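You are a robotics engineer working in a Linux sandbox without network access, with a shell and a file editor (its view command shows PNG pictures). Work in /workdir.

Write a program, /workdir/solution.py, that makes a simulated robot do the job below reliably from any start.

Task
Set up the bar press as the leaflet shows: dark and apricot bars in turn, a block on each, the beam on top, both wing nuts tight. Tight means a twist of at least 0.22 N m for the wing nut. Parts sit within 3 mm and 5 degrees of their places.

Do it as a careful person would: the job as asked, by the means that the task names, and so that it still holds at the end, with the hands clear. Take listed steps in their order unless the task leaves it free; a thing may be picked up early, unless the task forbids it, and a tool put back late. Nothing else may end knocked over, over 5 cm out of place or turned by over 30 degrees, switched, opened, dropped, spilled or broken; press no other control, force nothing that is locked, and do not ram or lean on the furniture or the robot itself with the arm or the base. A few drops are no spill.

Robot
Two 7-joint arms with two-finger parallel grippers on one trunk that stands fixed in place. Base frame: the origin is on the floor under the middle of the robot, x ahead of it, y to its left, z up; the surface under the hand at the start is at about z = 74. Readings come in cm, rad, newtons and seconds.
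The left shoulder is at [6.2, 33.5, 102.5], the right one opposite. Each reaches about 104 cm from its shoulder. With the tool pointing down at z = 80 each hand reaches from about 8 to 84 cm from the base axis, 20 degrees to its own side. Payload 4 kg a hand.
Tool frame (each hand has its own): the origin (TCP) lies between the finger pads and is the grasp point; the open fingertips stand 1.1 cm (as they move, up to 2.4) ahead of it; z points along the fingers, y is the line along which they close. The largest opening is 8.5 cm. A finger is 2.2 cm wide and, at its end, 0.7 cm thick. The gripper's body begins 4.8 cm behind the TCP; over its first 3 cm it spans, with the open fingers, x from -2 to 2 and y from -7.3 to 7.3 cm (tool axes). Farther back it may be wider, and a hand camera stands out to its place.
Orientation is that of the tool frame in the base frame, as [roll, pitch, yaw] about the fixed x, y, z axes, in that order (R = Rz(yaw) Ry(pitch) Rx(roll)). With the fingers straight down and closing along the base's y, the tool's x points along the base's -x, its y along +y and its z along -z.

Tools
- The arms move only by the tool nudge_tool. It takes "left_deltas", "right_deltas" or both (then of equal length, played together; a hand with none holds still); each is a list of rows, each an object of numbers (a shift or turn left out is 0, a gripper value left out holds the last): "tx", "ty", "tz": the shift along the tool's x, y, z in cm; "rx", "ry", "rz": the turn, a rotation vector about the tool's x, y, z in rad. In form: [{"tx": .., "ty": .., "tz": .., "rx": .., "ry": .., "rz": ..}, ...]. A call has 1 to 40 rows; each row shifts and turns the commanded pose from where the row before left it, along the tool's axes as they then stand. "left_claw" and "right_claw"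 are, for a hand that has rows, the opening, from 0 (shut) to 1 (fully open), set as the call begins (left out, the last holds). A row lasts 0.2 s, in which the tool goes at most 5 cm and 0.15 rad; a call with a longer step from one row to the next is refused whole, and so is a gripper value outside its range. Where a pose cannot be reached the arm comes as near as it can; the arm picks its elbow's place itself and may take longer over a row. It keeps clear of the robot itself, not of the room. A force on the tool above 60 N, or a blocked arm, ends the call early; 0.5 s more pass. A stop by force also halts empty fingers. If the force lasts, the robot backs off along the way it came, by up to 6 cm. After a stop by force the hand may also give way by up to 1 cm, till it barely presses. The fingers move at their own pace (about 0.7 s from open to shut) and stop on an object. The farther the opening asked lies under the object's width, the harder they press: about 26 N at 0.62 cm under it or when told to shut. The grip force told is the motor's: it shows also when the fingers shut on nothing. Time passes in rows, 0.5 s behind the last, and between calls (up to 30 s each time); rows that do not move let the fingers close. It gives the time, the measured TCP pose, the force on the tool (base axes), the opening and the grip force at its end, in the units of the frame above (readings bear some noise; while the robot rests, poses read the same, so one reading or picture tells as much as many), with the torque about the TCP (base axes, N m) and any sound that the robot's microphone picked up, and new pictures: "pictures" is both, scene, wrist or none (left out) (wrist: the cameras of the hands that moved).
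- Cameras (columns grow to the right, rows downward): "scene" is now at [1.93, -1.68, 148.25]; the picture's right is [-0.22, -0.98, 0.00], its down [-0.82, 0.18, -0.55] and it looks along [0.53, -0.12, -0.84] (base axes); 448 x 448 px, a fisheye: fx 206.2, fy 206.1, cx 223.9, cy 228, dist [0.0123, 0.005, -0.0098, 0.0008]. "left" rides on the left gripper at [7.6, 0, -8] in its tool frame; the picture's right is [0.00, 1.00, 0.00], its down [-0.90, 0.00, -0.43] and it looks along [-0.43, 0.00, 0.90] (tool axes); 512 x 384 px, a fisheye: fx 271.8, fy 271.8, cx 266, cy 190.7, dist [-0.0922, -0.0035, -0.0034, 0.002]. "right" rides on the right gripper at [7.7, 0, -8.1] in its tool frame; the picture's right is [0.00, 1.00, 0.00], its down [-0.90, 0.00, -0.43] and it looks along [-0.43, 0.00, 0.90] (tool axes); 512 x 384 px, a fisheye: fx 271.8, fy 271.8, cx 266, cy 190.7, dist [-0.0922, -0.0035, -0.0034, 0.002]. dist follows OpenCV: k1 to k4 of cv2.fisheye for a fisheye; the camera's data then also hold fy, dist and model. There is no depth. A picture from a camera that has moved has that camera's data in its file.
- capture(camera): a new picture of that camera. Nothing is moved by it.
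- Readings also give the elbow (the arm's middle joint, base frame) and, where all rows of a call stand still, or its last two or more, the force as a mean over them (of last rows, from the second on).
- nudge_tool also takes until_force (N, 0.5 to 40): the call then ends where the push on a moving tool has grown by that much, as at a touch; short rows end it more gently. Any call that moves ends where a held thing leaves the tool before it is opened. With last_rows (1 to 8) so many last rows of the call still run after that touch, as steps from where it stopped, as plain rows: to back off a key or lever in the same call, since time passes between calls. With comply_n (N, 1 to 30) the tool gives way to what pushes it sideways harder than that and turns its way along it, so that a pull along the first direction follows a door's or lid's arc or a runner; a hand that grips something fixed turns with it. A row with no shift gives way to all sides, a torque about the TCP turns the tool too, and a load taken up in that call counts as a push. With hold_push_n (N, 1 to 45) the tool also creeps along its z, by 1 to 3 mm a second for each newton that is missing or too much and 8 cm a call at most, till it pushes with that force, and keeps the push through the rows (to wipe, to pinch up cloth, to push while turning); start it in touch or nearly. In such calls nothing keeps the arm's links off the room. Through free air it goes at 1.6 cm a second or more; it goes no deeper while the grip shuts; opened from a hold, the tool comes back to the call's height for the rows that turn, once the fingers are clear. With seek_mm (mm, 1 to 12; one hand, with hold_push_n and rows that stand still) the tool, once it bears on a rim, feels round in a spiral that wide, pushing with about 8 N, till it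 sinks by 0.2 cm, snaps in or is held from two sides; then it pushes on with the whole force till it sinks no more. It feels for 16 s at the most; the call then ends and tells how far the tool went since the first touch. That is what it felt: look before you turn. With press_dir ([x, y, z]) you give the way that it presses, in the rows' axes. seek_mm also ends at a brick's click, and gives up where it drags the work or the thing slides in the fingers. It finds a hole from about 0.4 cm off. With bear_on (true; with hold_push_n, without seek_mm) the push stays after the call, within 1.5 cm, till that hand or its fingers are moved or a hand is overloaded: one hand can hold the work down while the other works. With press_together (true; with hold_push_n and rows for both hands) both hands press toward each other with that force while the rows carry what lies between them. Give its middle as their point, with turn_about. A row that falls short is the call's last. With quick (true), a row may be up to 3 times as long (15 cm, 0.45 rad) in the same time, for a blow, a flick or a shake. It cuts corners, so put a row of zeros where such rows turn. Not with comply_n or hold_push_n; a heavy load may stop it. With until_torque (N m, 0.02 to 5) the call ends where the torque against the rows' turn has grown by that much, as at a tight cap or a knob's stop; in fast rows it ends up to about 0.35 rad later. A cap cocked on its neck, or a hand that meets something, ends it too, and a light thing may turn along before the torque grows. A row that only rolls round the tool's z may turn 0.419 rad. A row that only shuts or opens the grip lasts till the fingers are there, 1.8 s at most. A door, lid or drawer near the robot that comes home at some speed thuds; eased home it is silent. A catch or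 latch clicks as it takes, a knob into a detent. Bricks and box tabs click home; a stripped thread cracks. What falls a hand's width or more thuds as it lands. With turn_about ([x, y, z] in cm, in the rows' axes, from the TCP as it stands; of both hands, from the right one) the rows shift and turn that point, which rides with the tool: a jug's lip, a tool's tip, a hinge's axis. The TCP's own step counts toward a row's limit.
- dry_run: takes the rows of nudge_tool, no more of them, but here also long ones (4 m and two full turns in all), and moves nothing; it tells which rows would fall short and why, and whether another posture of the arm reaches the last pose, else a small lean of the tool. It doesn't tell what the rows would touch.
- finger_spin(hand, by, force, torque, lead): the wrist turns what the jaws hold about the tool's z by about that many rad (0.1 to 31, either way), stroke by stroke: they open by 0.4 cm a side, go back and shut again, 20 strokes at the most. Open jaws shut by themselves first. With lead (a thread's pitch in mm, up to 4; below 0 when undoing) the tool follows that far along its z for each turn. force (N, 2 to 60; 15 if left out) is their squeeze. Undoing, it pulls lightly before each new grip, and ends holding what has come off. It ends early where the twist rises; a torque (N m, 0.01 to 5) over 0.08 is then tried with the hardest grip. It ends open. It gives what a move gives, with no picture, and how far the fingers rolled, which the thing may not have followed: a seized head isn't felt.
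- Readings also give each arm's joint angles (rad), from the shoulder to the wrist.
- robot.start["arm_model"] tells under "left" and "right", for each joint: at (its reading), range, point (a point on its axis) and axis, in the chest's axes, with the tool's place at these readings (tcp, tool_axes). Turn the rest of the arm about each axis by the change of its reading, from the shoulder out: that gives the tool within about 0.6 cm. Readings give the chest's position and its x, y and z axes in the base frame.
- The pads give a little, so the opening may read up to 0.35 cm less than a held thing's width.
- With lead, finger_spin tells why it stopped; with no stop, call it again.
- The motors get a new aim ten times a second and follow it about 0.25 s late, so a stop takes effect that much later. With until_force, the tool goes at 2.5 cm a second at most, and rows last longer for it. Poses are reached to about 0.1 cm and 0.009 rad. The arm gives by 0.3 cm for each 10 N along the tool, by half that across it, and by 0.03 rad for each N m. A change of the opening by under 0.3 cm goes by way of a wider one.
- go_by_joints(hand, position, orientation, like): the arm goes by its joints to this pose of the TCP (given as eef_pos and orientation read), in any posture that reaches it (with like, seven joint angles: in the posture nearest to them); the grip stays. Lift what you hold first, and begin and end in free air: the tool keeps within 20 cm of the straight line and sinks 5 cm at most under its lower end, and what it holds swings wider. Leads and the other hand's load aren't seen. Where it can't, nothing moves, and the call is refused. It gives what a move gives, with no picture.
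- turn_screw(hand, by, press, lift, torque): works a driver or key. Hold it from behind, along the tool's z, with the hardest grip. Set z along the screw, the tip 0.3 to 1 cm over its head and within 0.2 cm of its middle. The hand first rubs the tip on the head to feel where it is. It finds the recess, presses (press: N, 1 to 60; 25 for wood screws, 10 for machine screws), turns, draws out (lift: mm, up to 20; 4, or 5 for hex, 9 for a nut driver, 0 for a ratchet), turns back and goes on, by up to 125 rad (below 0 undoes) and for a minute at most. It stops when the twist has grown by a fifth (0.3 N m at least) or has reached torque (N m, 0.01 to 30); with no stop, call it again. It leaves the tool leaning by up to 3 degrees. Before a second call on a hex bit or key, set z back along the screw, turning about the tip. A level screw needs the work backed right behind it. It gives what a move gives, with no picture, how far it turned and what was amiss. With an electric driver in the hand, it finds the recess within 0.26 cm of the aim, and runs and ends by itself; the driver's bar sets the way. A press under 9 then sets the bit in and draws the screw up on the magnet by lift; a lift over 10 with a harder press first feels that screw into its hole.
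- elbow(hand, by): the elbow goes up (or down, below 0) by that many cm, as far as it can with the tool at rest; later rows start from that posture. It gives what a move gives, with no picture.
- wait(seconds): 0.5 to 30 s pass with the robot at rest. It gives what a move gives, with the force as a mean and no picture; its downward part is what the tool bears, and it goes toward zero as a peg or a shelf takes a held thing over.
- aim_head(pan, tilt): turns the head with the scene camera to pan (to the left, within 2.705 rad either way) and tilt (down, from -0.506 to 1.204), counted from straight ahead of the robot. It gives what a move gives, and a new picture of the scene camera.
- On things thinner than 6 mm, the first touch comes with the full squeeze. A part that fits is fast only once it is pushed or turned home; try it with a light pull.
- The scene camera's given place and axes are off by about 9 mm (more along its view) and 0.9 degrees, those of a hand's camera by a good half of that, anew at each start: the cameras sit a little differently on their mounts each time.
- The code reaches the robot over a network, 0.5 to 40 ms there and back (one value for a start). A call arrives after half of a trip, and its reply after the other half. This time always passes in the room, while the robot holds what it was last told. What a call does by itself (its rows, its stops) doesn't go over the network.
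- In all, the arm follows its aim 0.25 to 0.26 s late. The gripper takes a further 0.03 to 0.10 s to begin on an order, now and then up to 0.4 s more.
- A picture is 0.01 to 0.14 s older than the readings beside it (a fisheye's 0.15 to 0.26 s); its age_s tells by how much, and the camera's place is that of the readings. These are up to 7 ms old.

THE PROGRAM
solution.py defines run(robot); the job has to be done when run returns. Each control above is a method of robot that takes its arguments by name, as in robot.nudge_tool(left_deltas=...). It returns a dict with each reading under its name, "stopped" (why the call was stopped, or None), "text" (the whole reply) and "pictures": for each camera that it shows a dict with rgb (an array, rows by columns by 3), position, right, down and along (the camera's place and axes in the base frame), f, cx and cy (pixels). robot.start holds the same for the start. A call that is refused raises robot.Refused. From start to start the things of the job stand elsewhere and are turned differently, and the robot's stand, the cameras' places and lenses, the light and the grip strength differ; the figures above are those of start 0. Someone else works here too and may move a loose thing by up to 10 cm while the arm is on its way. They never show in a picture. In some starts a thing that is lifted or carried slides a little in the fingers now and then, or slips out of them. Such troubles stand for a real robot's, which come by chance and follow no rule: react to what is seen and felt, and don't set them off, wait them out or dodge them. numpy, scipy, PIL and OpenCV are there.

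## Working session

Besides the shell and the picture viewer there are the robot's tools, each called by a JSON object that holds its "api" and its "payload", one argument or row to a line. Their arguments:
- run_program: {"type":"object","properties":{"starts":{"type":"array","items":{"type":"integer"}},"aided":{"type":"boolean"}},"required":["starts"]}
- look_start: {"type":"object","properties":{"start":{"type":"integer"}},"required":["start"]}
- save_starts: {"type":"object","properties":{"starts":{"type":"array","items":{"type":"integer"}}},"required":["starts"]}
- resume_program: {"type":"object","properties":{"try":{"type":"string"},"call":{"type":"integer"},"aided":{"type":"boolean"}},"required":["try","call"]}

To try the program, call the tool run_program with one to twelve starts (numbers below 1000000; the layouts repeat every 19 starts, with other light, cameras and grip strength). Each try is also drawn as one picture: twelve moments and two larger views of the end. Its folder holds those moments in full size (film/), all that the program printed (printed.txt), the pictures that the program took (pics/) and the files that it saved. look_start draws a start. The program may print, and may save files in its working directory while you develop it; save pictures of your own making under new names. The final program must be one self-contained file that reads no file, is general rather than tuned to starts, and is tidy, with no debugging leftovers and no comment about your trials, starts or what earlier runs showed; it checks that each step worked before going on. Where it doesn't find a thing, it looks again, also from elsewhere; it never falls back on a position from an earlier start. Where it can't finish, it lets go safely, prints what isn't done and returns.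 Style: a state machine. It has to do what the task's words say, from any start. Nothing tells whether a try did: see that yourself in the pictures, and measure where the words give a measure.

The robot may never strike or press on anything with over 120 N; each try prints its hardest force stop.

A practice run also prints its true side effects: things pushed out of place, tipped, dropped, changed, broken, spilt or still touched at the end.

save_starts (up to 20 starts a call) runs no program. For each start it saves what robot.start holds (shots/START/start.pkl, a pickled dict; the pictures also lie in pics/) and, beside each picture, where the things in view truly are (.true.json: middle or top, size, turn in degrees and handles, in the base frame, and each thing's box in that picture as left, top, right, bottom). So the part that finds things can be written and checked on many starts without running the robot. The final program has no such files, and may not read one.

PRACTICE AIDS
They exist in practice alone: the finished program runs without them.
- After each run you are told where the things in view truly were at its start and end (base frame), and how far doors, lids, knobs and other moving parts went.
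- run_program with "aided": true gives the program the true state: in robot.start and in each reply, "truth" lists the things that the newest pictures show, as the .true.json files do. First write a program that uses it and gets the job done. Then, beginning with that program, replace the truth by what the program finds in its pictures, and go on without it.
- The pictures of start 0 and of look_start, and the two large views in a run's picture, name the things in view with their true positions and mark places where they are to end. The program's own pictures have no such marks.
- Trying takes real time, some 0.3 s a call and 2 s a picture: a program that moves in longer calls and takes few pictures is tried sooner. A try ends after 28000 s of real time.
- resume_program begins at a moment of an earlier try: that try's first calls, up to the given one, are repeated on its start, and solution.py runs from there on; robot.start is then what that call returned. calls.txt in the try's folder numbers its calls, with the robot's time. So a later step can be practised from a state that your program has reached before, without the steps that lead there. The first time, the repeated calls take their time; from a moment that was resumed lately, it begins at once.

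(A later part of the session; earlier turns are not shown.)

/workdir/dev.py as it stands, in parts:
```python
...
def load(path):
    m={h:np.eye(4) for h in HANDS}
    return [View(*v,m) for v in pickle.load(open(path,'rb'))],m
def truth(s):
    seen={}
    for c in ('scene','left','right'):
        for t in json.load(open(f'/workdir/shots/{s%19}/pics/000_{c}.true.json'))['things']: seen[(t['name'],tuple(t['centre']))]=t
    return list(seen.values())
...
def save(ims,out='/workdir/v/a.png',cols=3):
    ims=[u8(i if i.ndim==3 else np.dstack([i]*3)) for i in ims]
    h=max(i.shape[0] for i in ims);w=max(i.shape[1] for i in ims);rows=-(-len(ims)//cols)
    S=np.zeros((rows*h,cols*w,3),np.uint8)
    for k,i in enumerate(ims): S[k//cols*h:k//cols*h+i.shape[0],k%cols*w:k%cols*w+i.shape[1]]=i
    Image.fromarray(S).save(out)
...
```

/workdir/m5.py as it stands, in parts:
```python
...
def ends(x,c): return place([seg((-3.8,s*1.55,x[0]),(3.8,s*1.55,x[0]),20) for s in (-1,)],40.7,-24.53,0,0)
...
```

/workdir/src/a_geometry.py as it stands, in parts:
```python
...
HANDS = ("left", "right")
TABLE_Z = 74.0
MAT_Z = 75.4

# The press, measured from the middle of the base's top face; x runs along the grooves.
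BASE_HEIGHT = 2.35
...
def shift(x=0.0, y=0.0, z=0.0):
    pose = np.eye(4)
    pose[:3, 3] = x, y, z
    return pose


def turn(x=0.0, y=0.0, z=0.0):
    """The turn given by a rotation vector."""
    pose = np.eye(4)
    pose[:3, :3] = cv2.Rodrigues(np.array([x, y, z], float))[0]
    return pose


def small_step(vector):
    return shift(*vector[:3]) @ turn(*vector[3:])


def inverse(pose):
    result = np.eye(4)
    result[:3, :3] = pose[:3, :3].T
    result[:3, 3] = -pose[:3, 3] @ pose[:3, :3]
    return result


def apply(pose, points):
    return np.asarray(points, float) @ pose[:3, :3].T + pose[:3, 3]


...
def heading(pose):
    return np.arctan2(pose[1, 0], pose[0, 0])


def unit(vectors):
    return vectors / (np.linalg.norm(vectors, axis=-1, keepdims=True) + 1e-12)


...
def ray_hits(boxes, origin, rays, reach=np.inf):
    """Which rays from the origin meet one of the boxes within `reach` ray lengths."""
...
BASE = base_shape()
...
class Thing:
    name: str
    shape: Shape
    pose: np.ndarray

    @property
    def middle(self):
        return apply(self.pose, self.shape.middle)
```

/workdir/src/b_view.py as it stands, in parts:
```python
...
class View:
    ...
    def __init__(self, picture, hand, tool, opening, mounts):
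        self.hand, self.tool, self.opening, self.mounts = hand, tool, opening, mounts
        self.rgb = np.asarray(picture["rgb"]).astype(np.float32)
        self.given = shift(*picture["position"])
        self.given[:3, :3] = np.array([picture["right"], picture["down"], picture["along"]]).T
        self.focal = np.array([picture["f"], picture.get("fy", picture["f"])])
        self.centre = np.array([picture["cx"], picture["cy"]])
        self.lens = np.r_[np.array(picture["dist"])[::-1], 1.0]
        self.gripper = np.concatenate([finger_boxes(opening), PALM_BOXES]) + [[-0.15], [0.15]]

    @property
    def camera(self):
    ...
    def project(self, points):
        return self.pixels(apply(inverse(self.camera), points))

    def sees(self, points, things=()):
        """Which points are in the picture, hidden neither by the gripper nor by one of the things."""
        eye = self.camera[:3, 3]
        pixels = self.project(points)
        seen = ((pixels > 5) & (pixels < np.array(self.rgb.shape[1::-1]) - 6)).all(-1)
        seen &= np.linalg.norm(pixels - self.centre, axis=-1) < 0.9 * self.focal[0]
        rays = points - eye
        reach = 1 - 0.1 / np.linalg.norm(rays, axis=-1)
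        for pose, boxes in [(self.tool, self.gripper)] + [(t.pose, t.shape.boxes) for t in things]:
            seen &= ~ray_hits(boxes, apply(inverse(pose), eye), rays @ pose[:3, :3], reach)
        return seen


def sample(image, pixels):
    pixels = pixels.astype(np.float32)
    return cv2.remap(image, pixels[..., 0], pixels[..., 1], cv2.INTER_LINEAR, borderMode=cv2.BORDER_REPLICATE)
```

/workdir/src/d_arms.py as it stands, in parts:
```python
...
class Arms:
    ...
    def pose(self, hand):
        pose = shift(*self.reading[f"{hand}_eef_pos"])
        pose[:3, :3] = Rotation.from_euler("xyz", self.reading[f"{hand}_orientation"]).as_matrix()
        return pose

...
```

View /workdir/v/a.png

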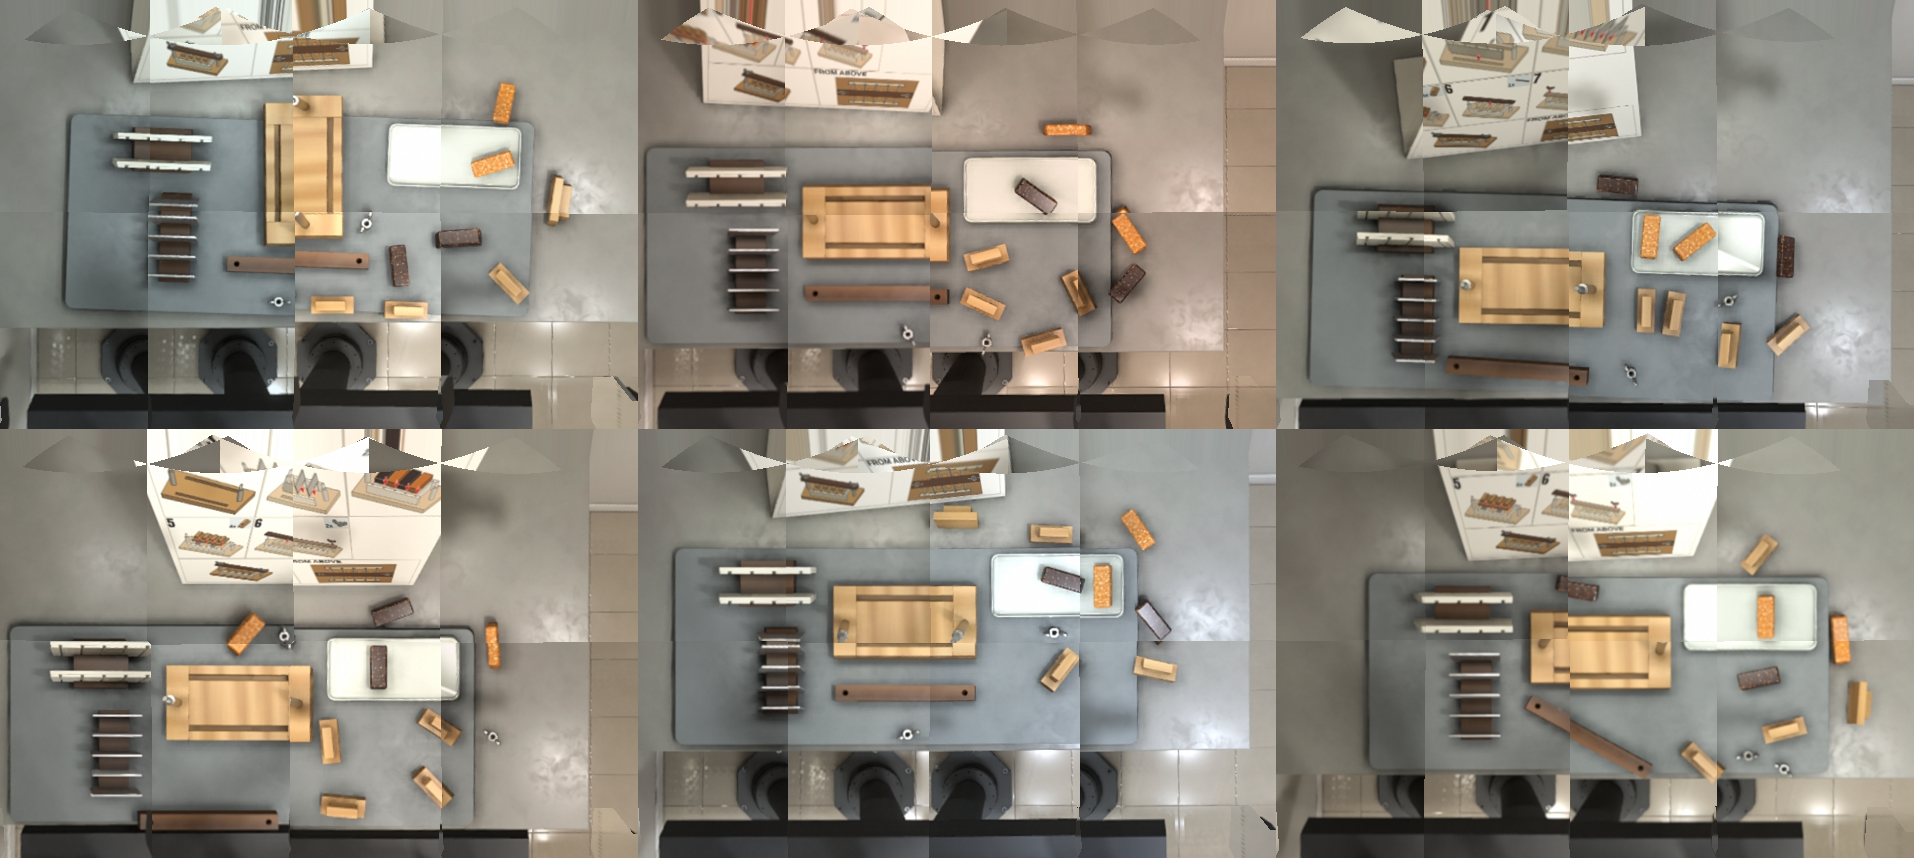

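```bash
cd /workdir; cat > src/c_fit.py <<'E'
# ---------------------------------------------------------------- fitting shapes to pictures

ALL_FREE = np.array([1, 1, 1, 0.2, 0.2, 0.2])
UPRIGHT = np.array([1, 1, 1, 0, 0, 0.2])
MOUNT_SPREAD = np.array([0.6, 0.6, 0.6, 0.015, 0.015, 0.015])


def visible_edges(view, thing, others, outline_only):
    """The edge samples of a thing that the view shows well, with the way outward across each."""
    shape = thing.shape
    eye = apply(inverse(thing.pose), view.camera[:3, 3])
    rays = shape.points - eye
    across = unit(np.cross(rays, shape.tangents))
    widths = np.einsum("nfk,nk->nf", shape.faces, across)
    across *= np.where(widths.sum(1) > 0, -1, 1)[:, None]
    points = shape.points + shape.rounding * across
    keep = np.ones(len(points), bool)
    if outline_only or shape.rounding:
        keep &= (widths.prod(1) > 0) & ~ray_hits(shape.boxes, eye, points + 0.2 * across - eye)
    else:
        facing = np.einsum("nfk,nk->nf", shape.faces[:, ::-1], rays) > 0
        pixels_wide = np.abs(widths) * view.focal[0] / np.linalg.norm(rays, axis=1)[:, None]
        keep &= ~(facing & (pixels_wide > 0.6) & (pixels_wide < 2.0)).any(1)
    keep &= view.sees(apply(thing.pose, points), list(others) + ([] if shape.rounding else [thing]))
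    return points[keep], across[keep]


def find_edges(view, thing, reach, others=(), colour=None):
    """Looks across each visible edge, `reach` pixels to both sides, for the step in the picture.

    With `colour`, only the outline is sought, where that colour ends.
    Gives the edge points, the pixels found, the directions searched, and which were found.
    """
    points, across = visible_edges(view, thing, others, colour is not None)
    if not len(points):
        return points, np.zeros((0, 2)), np.zeros((0, 2)), np.zeros(0, bool)
    pixels = view.project(apply(thing.pose, points))
    normals = unit(view.project(apply(thing.pose, points + 0.01 * across)) - pixels)
    offsets = np.arange(-reach - 1, reach + 1.01, 0.5)
    line = pixels[:, None] + offsets[:, None] * normals[:, None]
    sideways = normals[:, None, ::-1] * (1, -1)
    image = view.rgb if colour is None else view.likeness(colour)
    profile = sum(sample(image, line + k * sideways) for k in (-1, 0, 1)) / 3
    slope = profile[:, :-2] - profile[:, 2:]
    slope = np.linalg.norm(slope, axis=2) / 8 if colour is None else slope / 0.1
    inner = slope[:, 1:-1]
    peaks = inner * ((inner >= slope[:, :-2]) & (inner > slope[:, 2:]) & (inner > 1))
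    best = (peaks * np.exp(-(offsets[2:-2] / reach) ** 2)).argmax(1)
    before, at, after = (slope[np.arange(len(best)), best + k] for k in range(3))
    offset = offsets[best + 2] + (0.25 * (before - after) / np.minimum(before - 2 * at + after, -1e-6)).clip(-0.5, 0.5)
    return points, pixels + offset[:, None] * normals, normals, peaks.max(1) > 0


def fit(thing, views, reaches, spread=ALL_FREE, others=(), colour=None, calibrate=()):
    """Moves the thing's pose until its edges lie on those in the views.

    `spread` tells how far each of the six freedoms may be off, in the thing's own axes. The cameras of the
    hands in `calibrate` are corrected along with it. Gives the share of the edges that then match.
    """
    middle = shift(*thing.shape.middle)
    origin = thing.pose @ middle
    spread = np.concatenate([spread] + [MOUNT_SPREAD] * len(calibrate))
    mounts = views[0].mounts
    first_mounts = dict(mounts)

    def errors(values, clues):
        steps = (values * spread).reshape(-1, 6)
        thing.pose = origin @ small_step(steps[0]) @ inverse(middle)
        for hand, step in zip(calibrate, steps[1:]):
            mounts[hand] = first_mounts[hand] @ small_step(step)
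        return np.concatenate([((view.project(apply(thing.pose, points[found])) - pixels[found]) * normals[found]).sum(1)
                               for view, (points, pixels, normals, found) in zip(views, clues)])

    values, free = np.zeros(len(spread)), np.flatnonzero(spread)
    for reach in reaches:
        clues = [find_edges(view, thing, reach, others, colour) for view in views]
        error = errors(values, clues)
        jacobian = np.array([errors(values + 1e-3 * np.eye(len(values))[k], clues) - error for k in free]).T / 1e-3
        step = np.zeros(len(free))
        for scale in (reach / 2, reach / 4, reach / 4, reach / 5):
            weighted = jacobian.T / (1 + ((error + jacobian @ step) / scale) ** 2)
            step = -np.linalg.solve(weighted @ jacobian + np.eye(len(free)), weighted @ error + values[free])
        values[free] += step
        error = errors(values, clues)
    return (np.abs(error) < 0.8).sum() / max(20, sum(len(clue[0]) for clue in clues))


E
python3 - <<'E'
s=open('/workdir/src/b_view.py').read()
s=s.replace('''    @property
    def camera(self):''','''        self.tones, self.likenesses = None, {}

    @property
    def camera(self):''').replace("[[-0.15], [0.15]]\n\n","[[-0.15], [0.15]]\n")
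s=s.replace('''        return seen

''','''        return seen

    def likeness(self, colour):
        """How well each pixel agrees with a colour, from 0 to 1."""
        if self.tones is None:
            logs = np.log(self.rgb + 6)
            ground = plan_grid(self.camera[:2, 3], 30, 1.0, MAT_Z)
            ground = ground[self.sees(ground) & (ground[..., 0] > WORK_AREA[0][0] + 10)]
            grey = sample(logs, self.project(ground)[None])[0]
            red, green, blue = np.moveaxis(logs - np.median(grey, axis=0), -1, 0)
            self.tones = dict(light=green, warm=red - blue, ruddy=red - 2 * green + blue)
        if colour not in self.likenesses:
            self.likenesses[colour] = colour(**self.tones).astype(np.float32)
        return self.likenesses[colour]


def plan_grid(middle, radius, cell, z):
    """Points of a level square grid, by rows of x and columns of y."""
    ticks = np.arange(-radius, radius + cell / 2, cell)
    return np.stack(np.meshgrid(middle[0] + ticks, middle[1] + ticks, [z], indexing="ij"), -1)[:, :, 0]

''')
open('/workdir/src/b_view.py','w').write(s)
s=open('/workdir/src/a_geometry.py').read()
s=s.replace("MAT_Z = 75.4\n","MAT_Z = 75.4\nWORK_AREA = ((15.0, 92.0), (-70.0, 55.0))\n")
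open('/workdir/src/a_geometry.py','w').write(s)
E
cat > t1.py <<'E'
exec(open('/workdir/dev.py').read())
def warmth(light,warm,ruddy): return ((warm-.25)/.3).clip(0,1)
st={}
for s in (0,3,5,8,9,10,14):
    V,m=load(f'/workdir/runs/008_start{s}/views.pkl'); T=truth(s)
    b=[t for t in T if t['name']=='press base'][0]
    th=Thing('base',BASE,shift(b['centre'][0]+.5,b['centre'][1]-.5,77.75)@turn(z=np.radians(b['yaw']+2)))
    vs=[v for v in V if np.linalg.norm(v.camera[:2,3]-th.middle[:2])<32]
    t0=time.time()
    q0=fit(th,vs,(20,14,10,6),colour=warmth,calibrate=HANDS)
    q=fit(th,vs,(4,3,2,2),calibrate=HANDS)
    print(s,len(vs),round(q0,2),round(q,2),th.pose[:3,3]-[*b['centre'][:2],77.75],round(np.degrees(heading(th.pose))-b['yaw'],2),th.pose[:2,2].round(4)*1000,m['left'][:3,3],m['right'][:3,3],round(time.time()-t0,1))
    pickle.dump((m,th.pose),open(f'v/mounts{s}.pkl','wb'))
    for v in V:
        v.likeness(warmth)
        for t in T:
            if t['name']=='cross plate':continue
            P=np.array([*t['centre'][:2],t['foot_top_z'][1]-.2 if t['name']!='press base' else 77.7])
            if v.sees(P[None])[0] and np.linalg.norm(P[:2]-v.camera[:2,3])<30:
                u=v.project(P).round().astype(int); r=0 if t['name']=='side wall' else 3
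                st.setdefault(t['name'],[]).append([np.median(v.tones[k][u[1]-r:u[1]+r+1,u[0]-r:u[0]+r+1]) for k in('light','warm','ruddy')])
for k,a in st.items(): print(k,len(a),np.percentile(a,[0,5,50,95,100],axis=0).T.round(2).tolist())
V,m=load(f'/workdir/runs/008_start9/views.pkl');ims=[]
for v in (V[3],V[5],V[4]):
    v.likeness(warmth); t=v.tones; ims+=[v.rgb[:300],128+t['light'][:300]*100,64+t['warm'][:300]*150,128+t['ruddy'][:300]*400]
save(ims,cols=4)
E
python3 t1.py
```

```text
0 10 0.64 0.94 [-0.02 -0.19 -0.02] 0.23 [10.9  2.6] [ 0.02 -0.73 -1.57] [-0.42  0.6  -0.73] 0.7
3 10 0.63 0.93 [-0.1   0.02  0.06] -0.03 [-0.8 -0.6] [ 0.57  0.23 -0.41] [ 0.35 -0.35 -0.36] 0.6
5 9 0.66 0.93 [ 0.11 -0.04 -0.  ] 0.26 [1.9 0.6] [ 0.24 -0.09  0.03] [-0.06  0.11  0.12] 0.6
8 10 0.68 0.94 [ 0.03  0.01 -0.07] -0.01 [1.1 0.4] [ 0.29  0.21 -0.32] [0.02 0.06 0.54] 0.7
9 10 0.65 0.96 [-0.01 -0.03  0.07] -0.01 [-3.3 -0.9] [0.32 0.28 0.11] [0.09 0.5  0.02] 0.6
10 11 0.71 0.95 [ 0.09  0.08 -0.03] 0.25 [-1.7  0.4] [-0.64  0.14  0.58] [0.45 0.57 0.76] 0.7
14 10 0.61 0.95 [ 0.01 -0.09 -0.03] -0.04 [-0.5  0.7] [0.55 0.25 0.13] [ 0.2   0.12 -0.41] 0.6
dark bar 63 [[-1.09, -1.0, -0.72, -0.09, 0.13], [-0.14, -0.01, 0.25, 0.39, 0.42], [0.06, 0.09, 0.15, 0.23, 0.28]]
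press block 102 [[-0.24, -0.11, 0.19, 0.36, 0.4], [0.14, 0.24, 0.42, 0.52, 0.58], [-0.16, -0.13, -0.06, 0.04, 0.09]]
side wall 70 [[-0.38, -0.28, 0.42, 0.69, 0.72], [-0.09, -0.08, 0.0, 0.07, 0.1], [-0.03, -0.03, 0.01, 0.07, 0.09]]
press base 65 [[-0.12, -0.05, 0.17, 0.3, 0.42], [0.28, 0.31, 0.45, 0.57, 0.59], [-0.13, -0.12, -0.05, 0.02, 0.06]]
apricot bar 50 [[-0.17, -0.13, 0.06, 0.18, 0.28], [0.44, 0.53, 0.79, 1.01, 1.05], [-0.28, -0.25, -0.13, 0.0, 0.03]]
```

View /workdir/v/a.png

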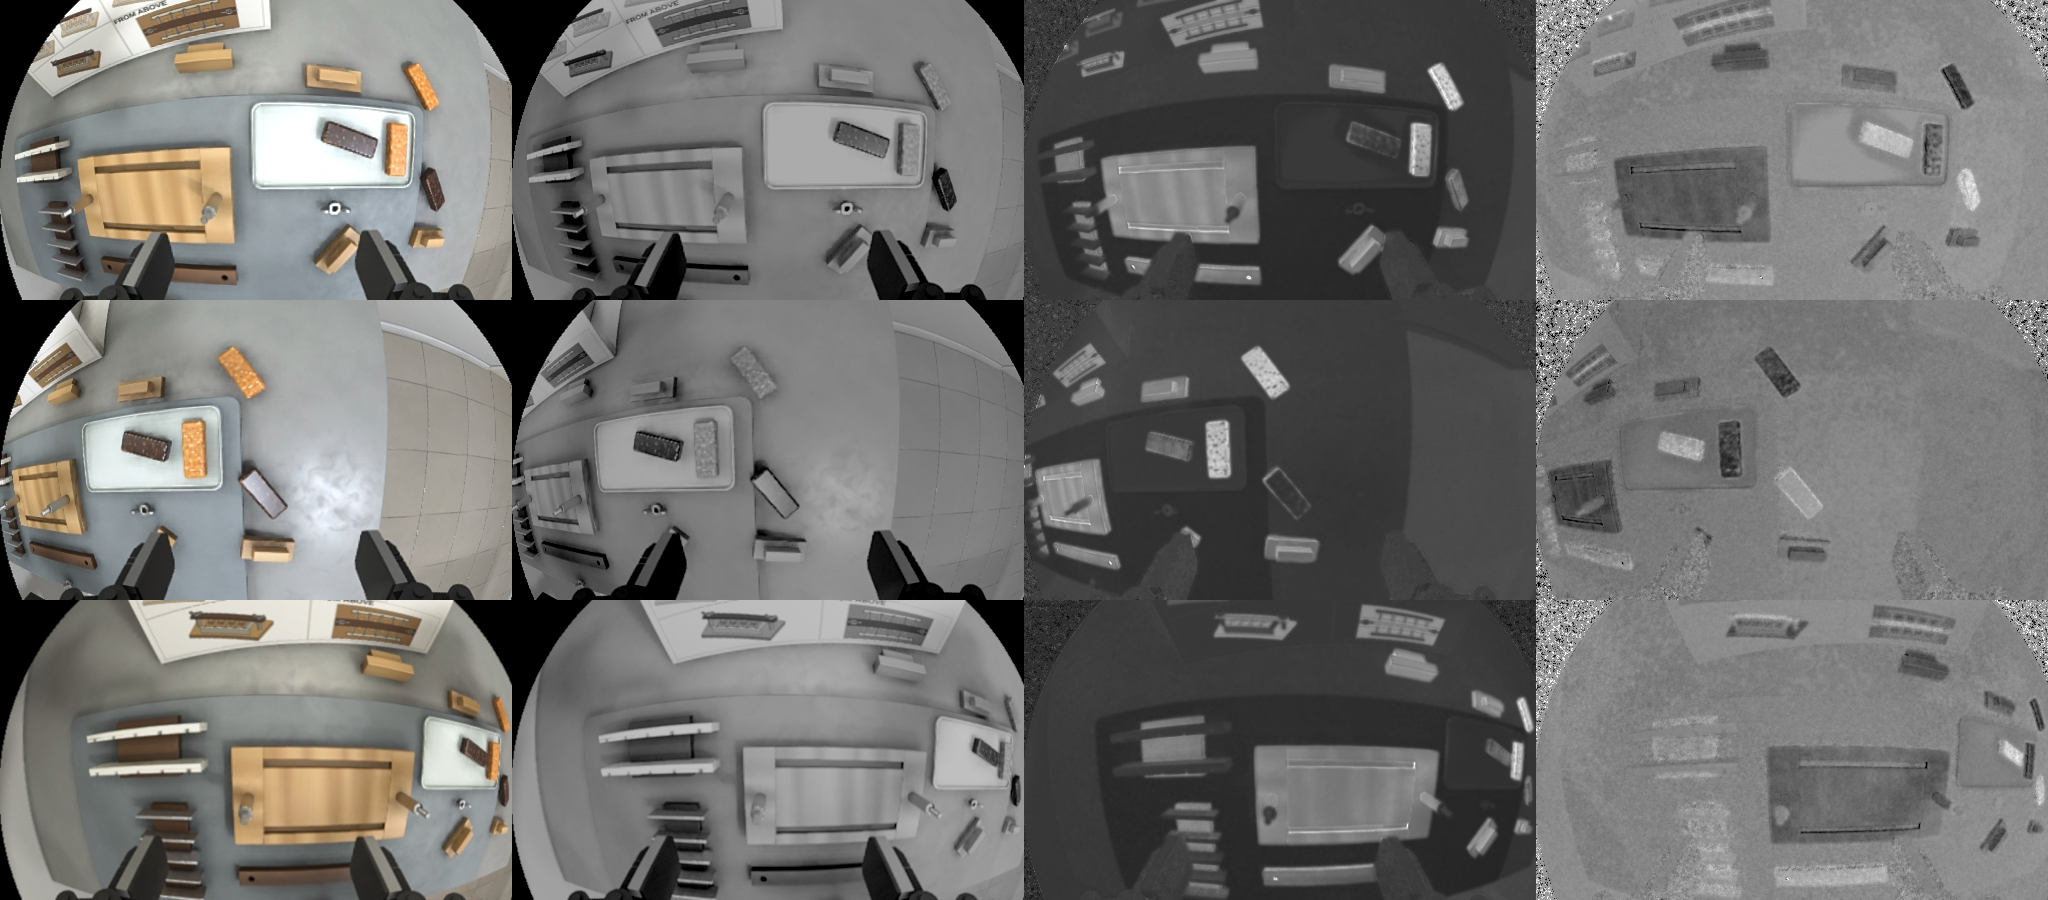

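```bash
cd /workdir && ls -la && ls src runs && wc -l src/*.py && cat src/a_geometry.py
```

```text
total 120
drwxr-xr-x  8 agent agent  4096 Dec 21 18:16 .
drwxr-xr-x 22 root  root   4096 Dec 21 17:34 ..
-rw-r--r--  1 agent agent  1541 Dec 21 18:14 dev.py
-rw-r--r--  1 agent agent   462 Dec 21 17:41 ex1.py
-rw-r--r--  1 agent agent  1547 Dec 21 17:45 ex2.py
-rw-r--r--  1 agent agent  1517 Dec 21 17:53 ex3.py
-rw-r--r--  1 agent agent  1990 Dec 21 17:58 ex4.py
-rw-r--r--  1 agent agent  1404 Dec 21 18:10 ex5.py
-rw-r--r--  1 agent agent  3723 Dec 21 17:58 lib0.py
-rw-r--r--  1 agent agent  1210 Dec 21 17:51 m1.py
-rw-r--r--  1 agent agent   611 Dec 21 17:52 m2.py
-rw-r--r--  1 agent agent   942 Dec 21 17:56 m3.py
-rw-r--r--  1 agent agent   516 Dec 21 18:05 m4.py
-rw-r--r--  1 agent agent  3460 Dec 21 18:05 m5.py
-rw-r--r--  1 agent agent  1127 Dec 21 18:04 m6.py
-rw-r--r--  1 agent agent  2321 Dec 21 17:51 meas.py
drwxr-xr-x  2 agent agent  4096 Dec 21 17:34 pics
drwxr-xr-x 16 agent agent  4096 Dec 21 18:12 runs
drwxr-xr-x 21 agent agent  4096 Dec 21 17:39 shots
-rw-r--r--  1 agent agent 18786 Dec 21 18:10 solution.py
drwxr-xr-x  2 agent agent  4096 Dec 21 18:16 src
drwxr-xr-x  3 agent agent  4096 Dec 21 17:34 start0
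-rw-r--r--  1 agent agent  1676 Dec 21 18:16 t1.py
-rw-r--r--  1 agent agent   667 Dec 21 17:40 tools.py
drwxr-xr-x  2 agent agent  4096 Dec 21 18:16 v
runs:
002_start1
003_start2
004_start2
005_start2
006_start16
007_start16
008_start0
008_start1
008_start10
008_start14
008_start3
008_start5
008_start8
008_start9

src:
a_geometry.py
b_view.py
c_fit.py
d_arms.py
  208 src/a_geometry.py
   67 src/b_view.py
   87 src/c_fit.py
  174 src/d_arms.py
  536 total
"""Set up the bar press: side walls, cross plates, bars, blocks, beam and wing nuts.

Lengths are in cm, angles in rad, forces in N. A pose is a 4 x 4 matrix in the robot's base frame.
"""
import itertools
from dataclasses import dataclass

import cv2
import numpy as np
from scipy import ndimage
from scipy.spatial.transform import Rotation

HANDS = ("left", "right")
TABLE_Z = 74.0
MAT_Z = 75.4
WORK_AREA = ((15.0, 92.0), (-70.0, 55.0))

# The press, measured from the middle of the base's top face; x runs along the grooves.
BASE_HEIGHT = 2.35
GROOVE_Y = 4.5
GROOVE_DEPTH = 0.8
SLOT_PITCH = 3.55
MOULD_TOP = 3.6
STUD_X = 10.8
SHOULDER_TOP = 5.6
STUD_TOP = 8.2


# ---------------------------------------------------------------- poses

def shift(x=0.0, y=0.0, z=0.0):
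    pose = np.eye(4)
    pose[:3, 3] = x, y, z
    return pose


def turn(x=0.0, y=0.0, z=0.0):
    """The turn given by a rotation vector."""
    pose = np.eye(4)
    pose[:3, :3] = cv2.Rodrigues(np.array([x, y, z], float))[0]
    return pose


def small_step(vector):
    return shift(*vector[:3]) @ turn(*vector[3:])


def inverse(pose):
    result = np.eye(4)
    result[:3, :3] = pose[:3, :3].T
    result[:3, 3] = -pose[:3, 3] @ pose[:3, :3]
    return result


def apply(pose, points):
    return np.asarray(points, float) @ pose[:3, :3].T + pose[:3, 3]


def rotation_vector(pose):
    return Rotation.from_matrix(pose[:3, :3]).as_rotvec()


def gap(a, b):
    """Distance and angle between two poses."""
    step = inverse(a) @ b
    return np.linalg.norm(step[:3, 3]), np.linalg.norm(rotation_vector(step))


def heading(pose):
    return np.arctan2(pose[1, 0], pose[0, 0])


def unit(vectors):
    return vectors / (np.linalg.norm(vectors, axis=-1, keepdims=True) + 1e-12)


def wrap(angle):
    return (angle + np.pi) % (2 * np.pi) - np.pi


HALF_TURN = turn(z=np.pi)
FINGERS_DOWN = turn(y=np.pi)


# ---------------------------------------------------------------- shapes

def box(x, y, z):
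    """A box from three (low, high) spans; a single number is a half width about zero."""
    return np.array([(-s, s) if np.isscalar(s) else sorted(s) for s in (x, y, z)], float).T


def ray_hits(boxes, origin, rays, reach=np.inf):
    """Which rays from the origin meet one of the boxes within `reach` ray lengths."""
    scale = 1 / np.where(np.abs(rays) < 1e-9, 1e-9, rays)
    hit = np.zeros(rays.shape[:-1], bool)
    for low, high in boxes:
        a, b = (low - origin) * scale, (high - origin) * scale
        enter, leave = np.minimum(a, b).max(-1), np.maximum(a, b).min(-1)
        hit |= (enter < leave) & (leave > 0) & (enter < reach)
    return hit


def box_distance(boxes, points):
    """Distance of each point from the nearest box, below zero inside one."""
    out = np.maximum(boxes[:, None, 0] - points, points - boxes[:, None, 1])
    return (np.linalg.norm(np.maximum(out, 0), axis=-1) + np.minimum(out.max(-1), 0)).min(0)


def box_points(boxes, spacing):
    """Points all over the surfaces of the boxes."""
    points = []
    for low, high in boxes:
        ticks = [np.linspace(a, b, int(np.ceil((b - a) / spacing)) + 1) for a, b in zip(low, high)]
        grid = np.stack(np.meshgrid(*ticks), -1).reshape(-1, 3)
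        points.append(grid[((grid == low) | (grid == high)).any(1)])
    return np.concatenate(points)


class Shape:
    """A rigid thing made of boxes, with sample points along its outer edges.

    `rims` are circles (x, y, z, radius) that count as edges too. `bulk` are boxes that hide things
    and are in the way, but have no edges of their own. `rounding` is the radius of the edges.
    """

    def __init__(self, boxes, rims=(), bulk=(), rounding=0.0, spacing=0.4):
        self.rounding = rounding
        self.boxes = np.array(list(boxes) + list(bulk))
        self.low, self.high = self.boxes[:, 0].min(0), self.boxes[:, 1].max(0)
        self.middle = (self.low + self.high) / 2
        self.corners = box_points(self.boxes, 1e3)
        samples = [s for b in boxes for s in self._box_edges(b, spacing)]
        for x, y, z, radius in rims:
            for a in np.arange(0, 2 * np.pi, np.pi / 10):
                point = x + radius * np.cos(a), y + radius * np.sin(a), z
                samples.append((point, (-np.sin(a), np.cos(a), 0), np.zeros((2, 3))))
        self.points, self.tangents, self.faces = (np.array(column, float) for column in zip(*samples))

    def _box_edges(self, bounds, spacing):
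        """Yields point, tangent and the two vectors that lead across the faces beside the edge."""
        size, axes = bounds[1] - bounds[0], np.eye(3)
        for k, (i, j) in enumerate([(1, 2), (0, 2), (0, 1)]):
            count = max(2, int(size[k] / spacing))
            margin = min(0.15 + self.rounding, 0.35 * size[k])
            for side_i, side_j in itertools.product((0, 1), repeat=2):
                out_i, out_j = axes[i] * (2 * side_i - 1), axes[j] * (2 * side_j - 1)
                corner = axes[i] * bounds[side_i, i] + axes[j] * bounds[side_j, j]
                for along in np.linspace(bounds[0, k] + margin, bounds[1, k] - margin, count):
                    point = corner + axes[k] * along
                    beside = point + 0.02 * np.array([out_i - out_j, out_j - out_i, out_i + out_j])
                    if box_distance(self.boxes, beside).min() > 0:
                        yield (point - self.rounding * (out_i + out_j), axes[k],
                               np.array([-out_i * size[i], -out_j * size[j]]))


def base_shape():
    top, sides = (-GROOVE_DEPTH, 0), (-1, 1)
    boxes = [box(12.8, 6.6, (-BASE_HEIGHT, -GROOVE_DEPTH)), box(8.86, GROOVE_Y - 0.56, top)]
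    boxes += [box(8.86, (s * (GROOVE_Y + 0.56), s * 6.6), top) for s in sides]
    boxes += [box((s * 8.86, s * 12.8), 6.6, top) for s in sides]
    posts = [box((s * STUD_X - r, s * STUD_X + r), r, (0, height))
             for s in sides for r, height in ((0.8, SHOULDER_TOP), (0.4, STUD_TOP))]
    return Shape(boxes, bulk=posts, spacing=0.6)


def wall_shape():
    """The slots are on the side of -y."""
    cuts = [-8.8] + [k * SLOT_PITCH + s * 0.205 for k in range(-2, 3) for s in (-1, 1)] + [8.8]
    ribs = [box(span, (-0.5, -0.08), (0, 4.4)) for span in zip(cuts[::2], cuts[1::2])]
    return Shape([box(8.8, (-0.08, 0.5), (0, 4.4))] + ribs)


BASE = base_shape()
WALL = wall_shape()
PLATE = Shape([box(4.35, 0.15, (0, 3.6))], spacing=0.25)
BAR = Shape([box(3.8, 1.5, (0, 2.0))], rounding=0.25, spacing=0.25)
BLOCK = Shape([box(3.9, 1.55, (0, 1.6)), box(2.55, 0.75, (1.6, 3.6))], spacing=0.25)
BEAM = Shape([box(12.6, 1.38, (0, 1.6))], rims=[(s * STUD_X, 0, 1.6, 0.46) for s in (-1, 1)])


def fingertip_reach(opening):
    """How far the fingertips stand ahead of the TCP: they swing on links."""
    return np.sqrt(5.67 ** 2 - (opening / 2 - 0.55) ** 2) - 3.2


def finger_boxes(opening):
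    tip, inner = fingertip_reach(opening), opening / 2
    steps = [(1.1, 0.75, 0, 1.8), (1.1, 1.3, 1.8, 3.8), (1.9, 1.5, 3.8, 7.0), (1.4, 3.1, 4.2, 5.6),
             (1.4, 3.1 + 0.3 * (4.25 - inner), 5.6, 7.0)]
    return np.array([box(width, (s * inner, s * (inner + thick)), (tip - far, tip - near))
                     for width, thick, near, far in steps for s in (-1, 1)])


PALM_BOXES = np.array([box(2.0, 7.3, (-10, -4.8)), box(4.0, 4.4, (-16, -7.8))])
WRIST_BOXES = np.array([box((4, 10.3), 2.5, (-13, -6.5)), box(4.8, 4.8, (-36, -14))])


@dataclass(eq=False)
class Thing:
    name: str
    shape: Shape
    pose: np.ndarray

    @property
    def middle(self):
        return apply(self.pose, self.shape.middle)
```

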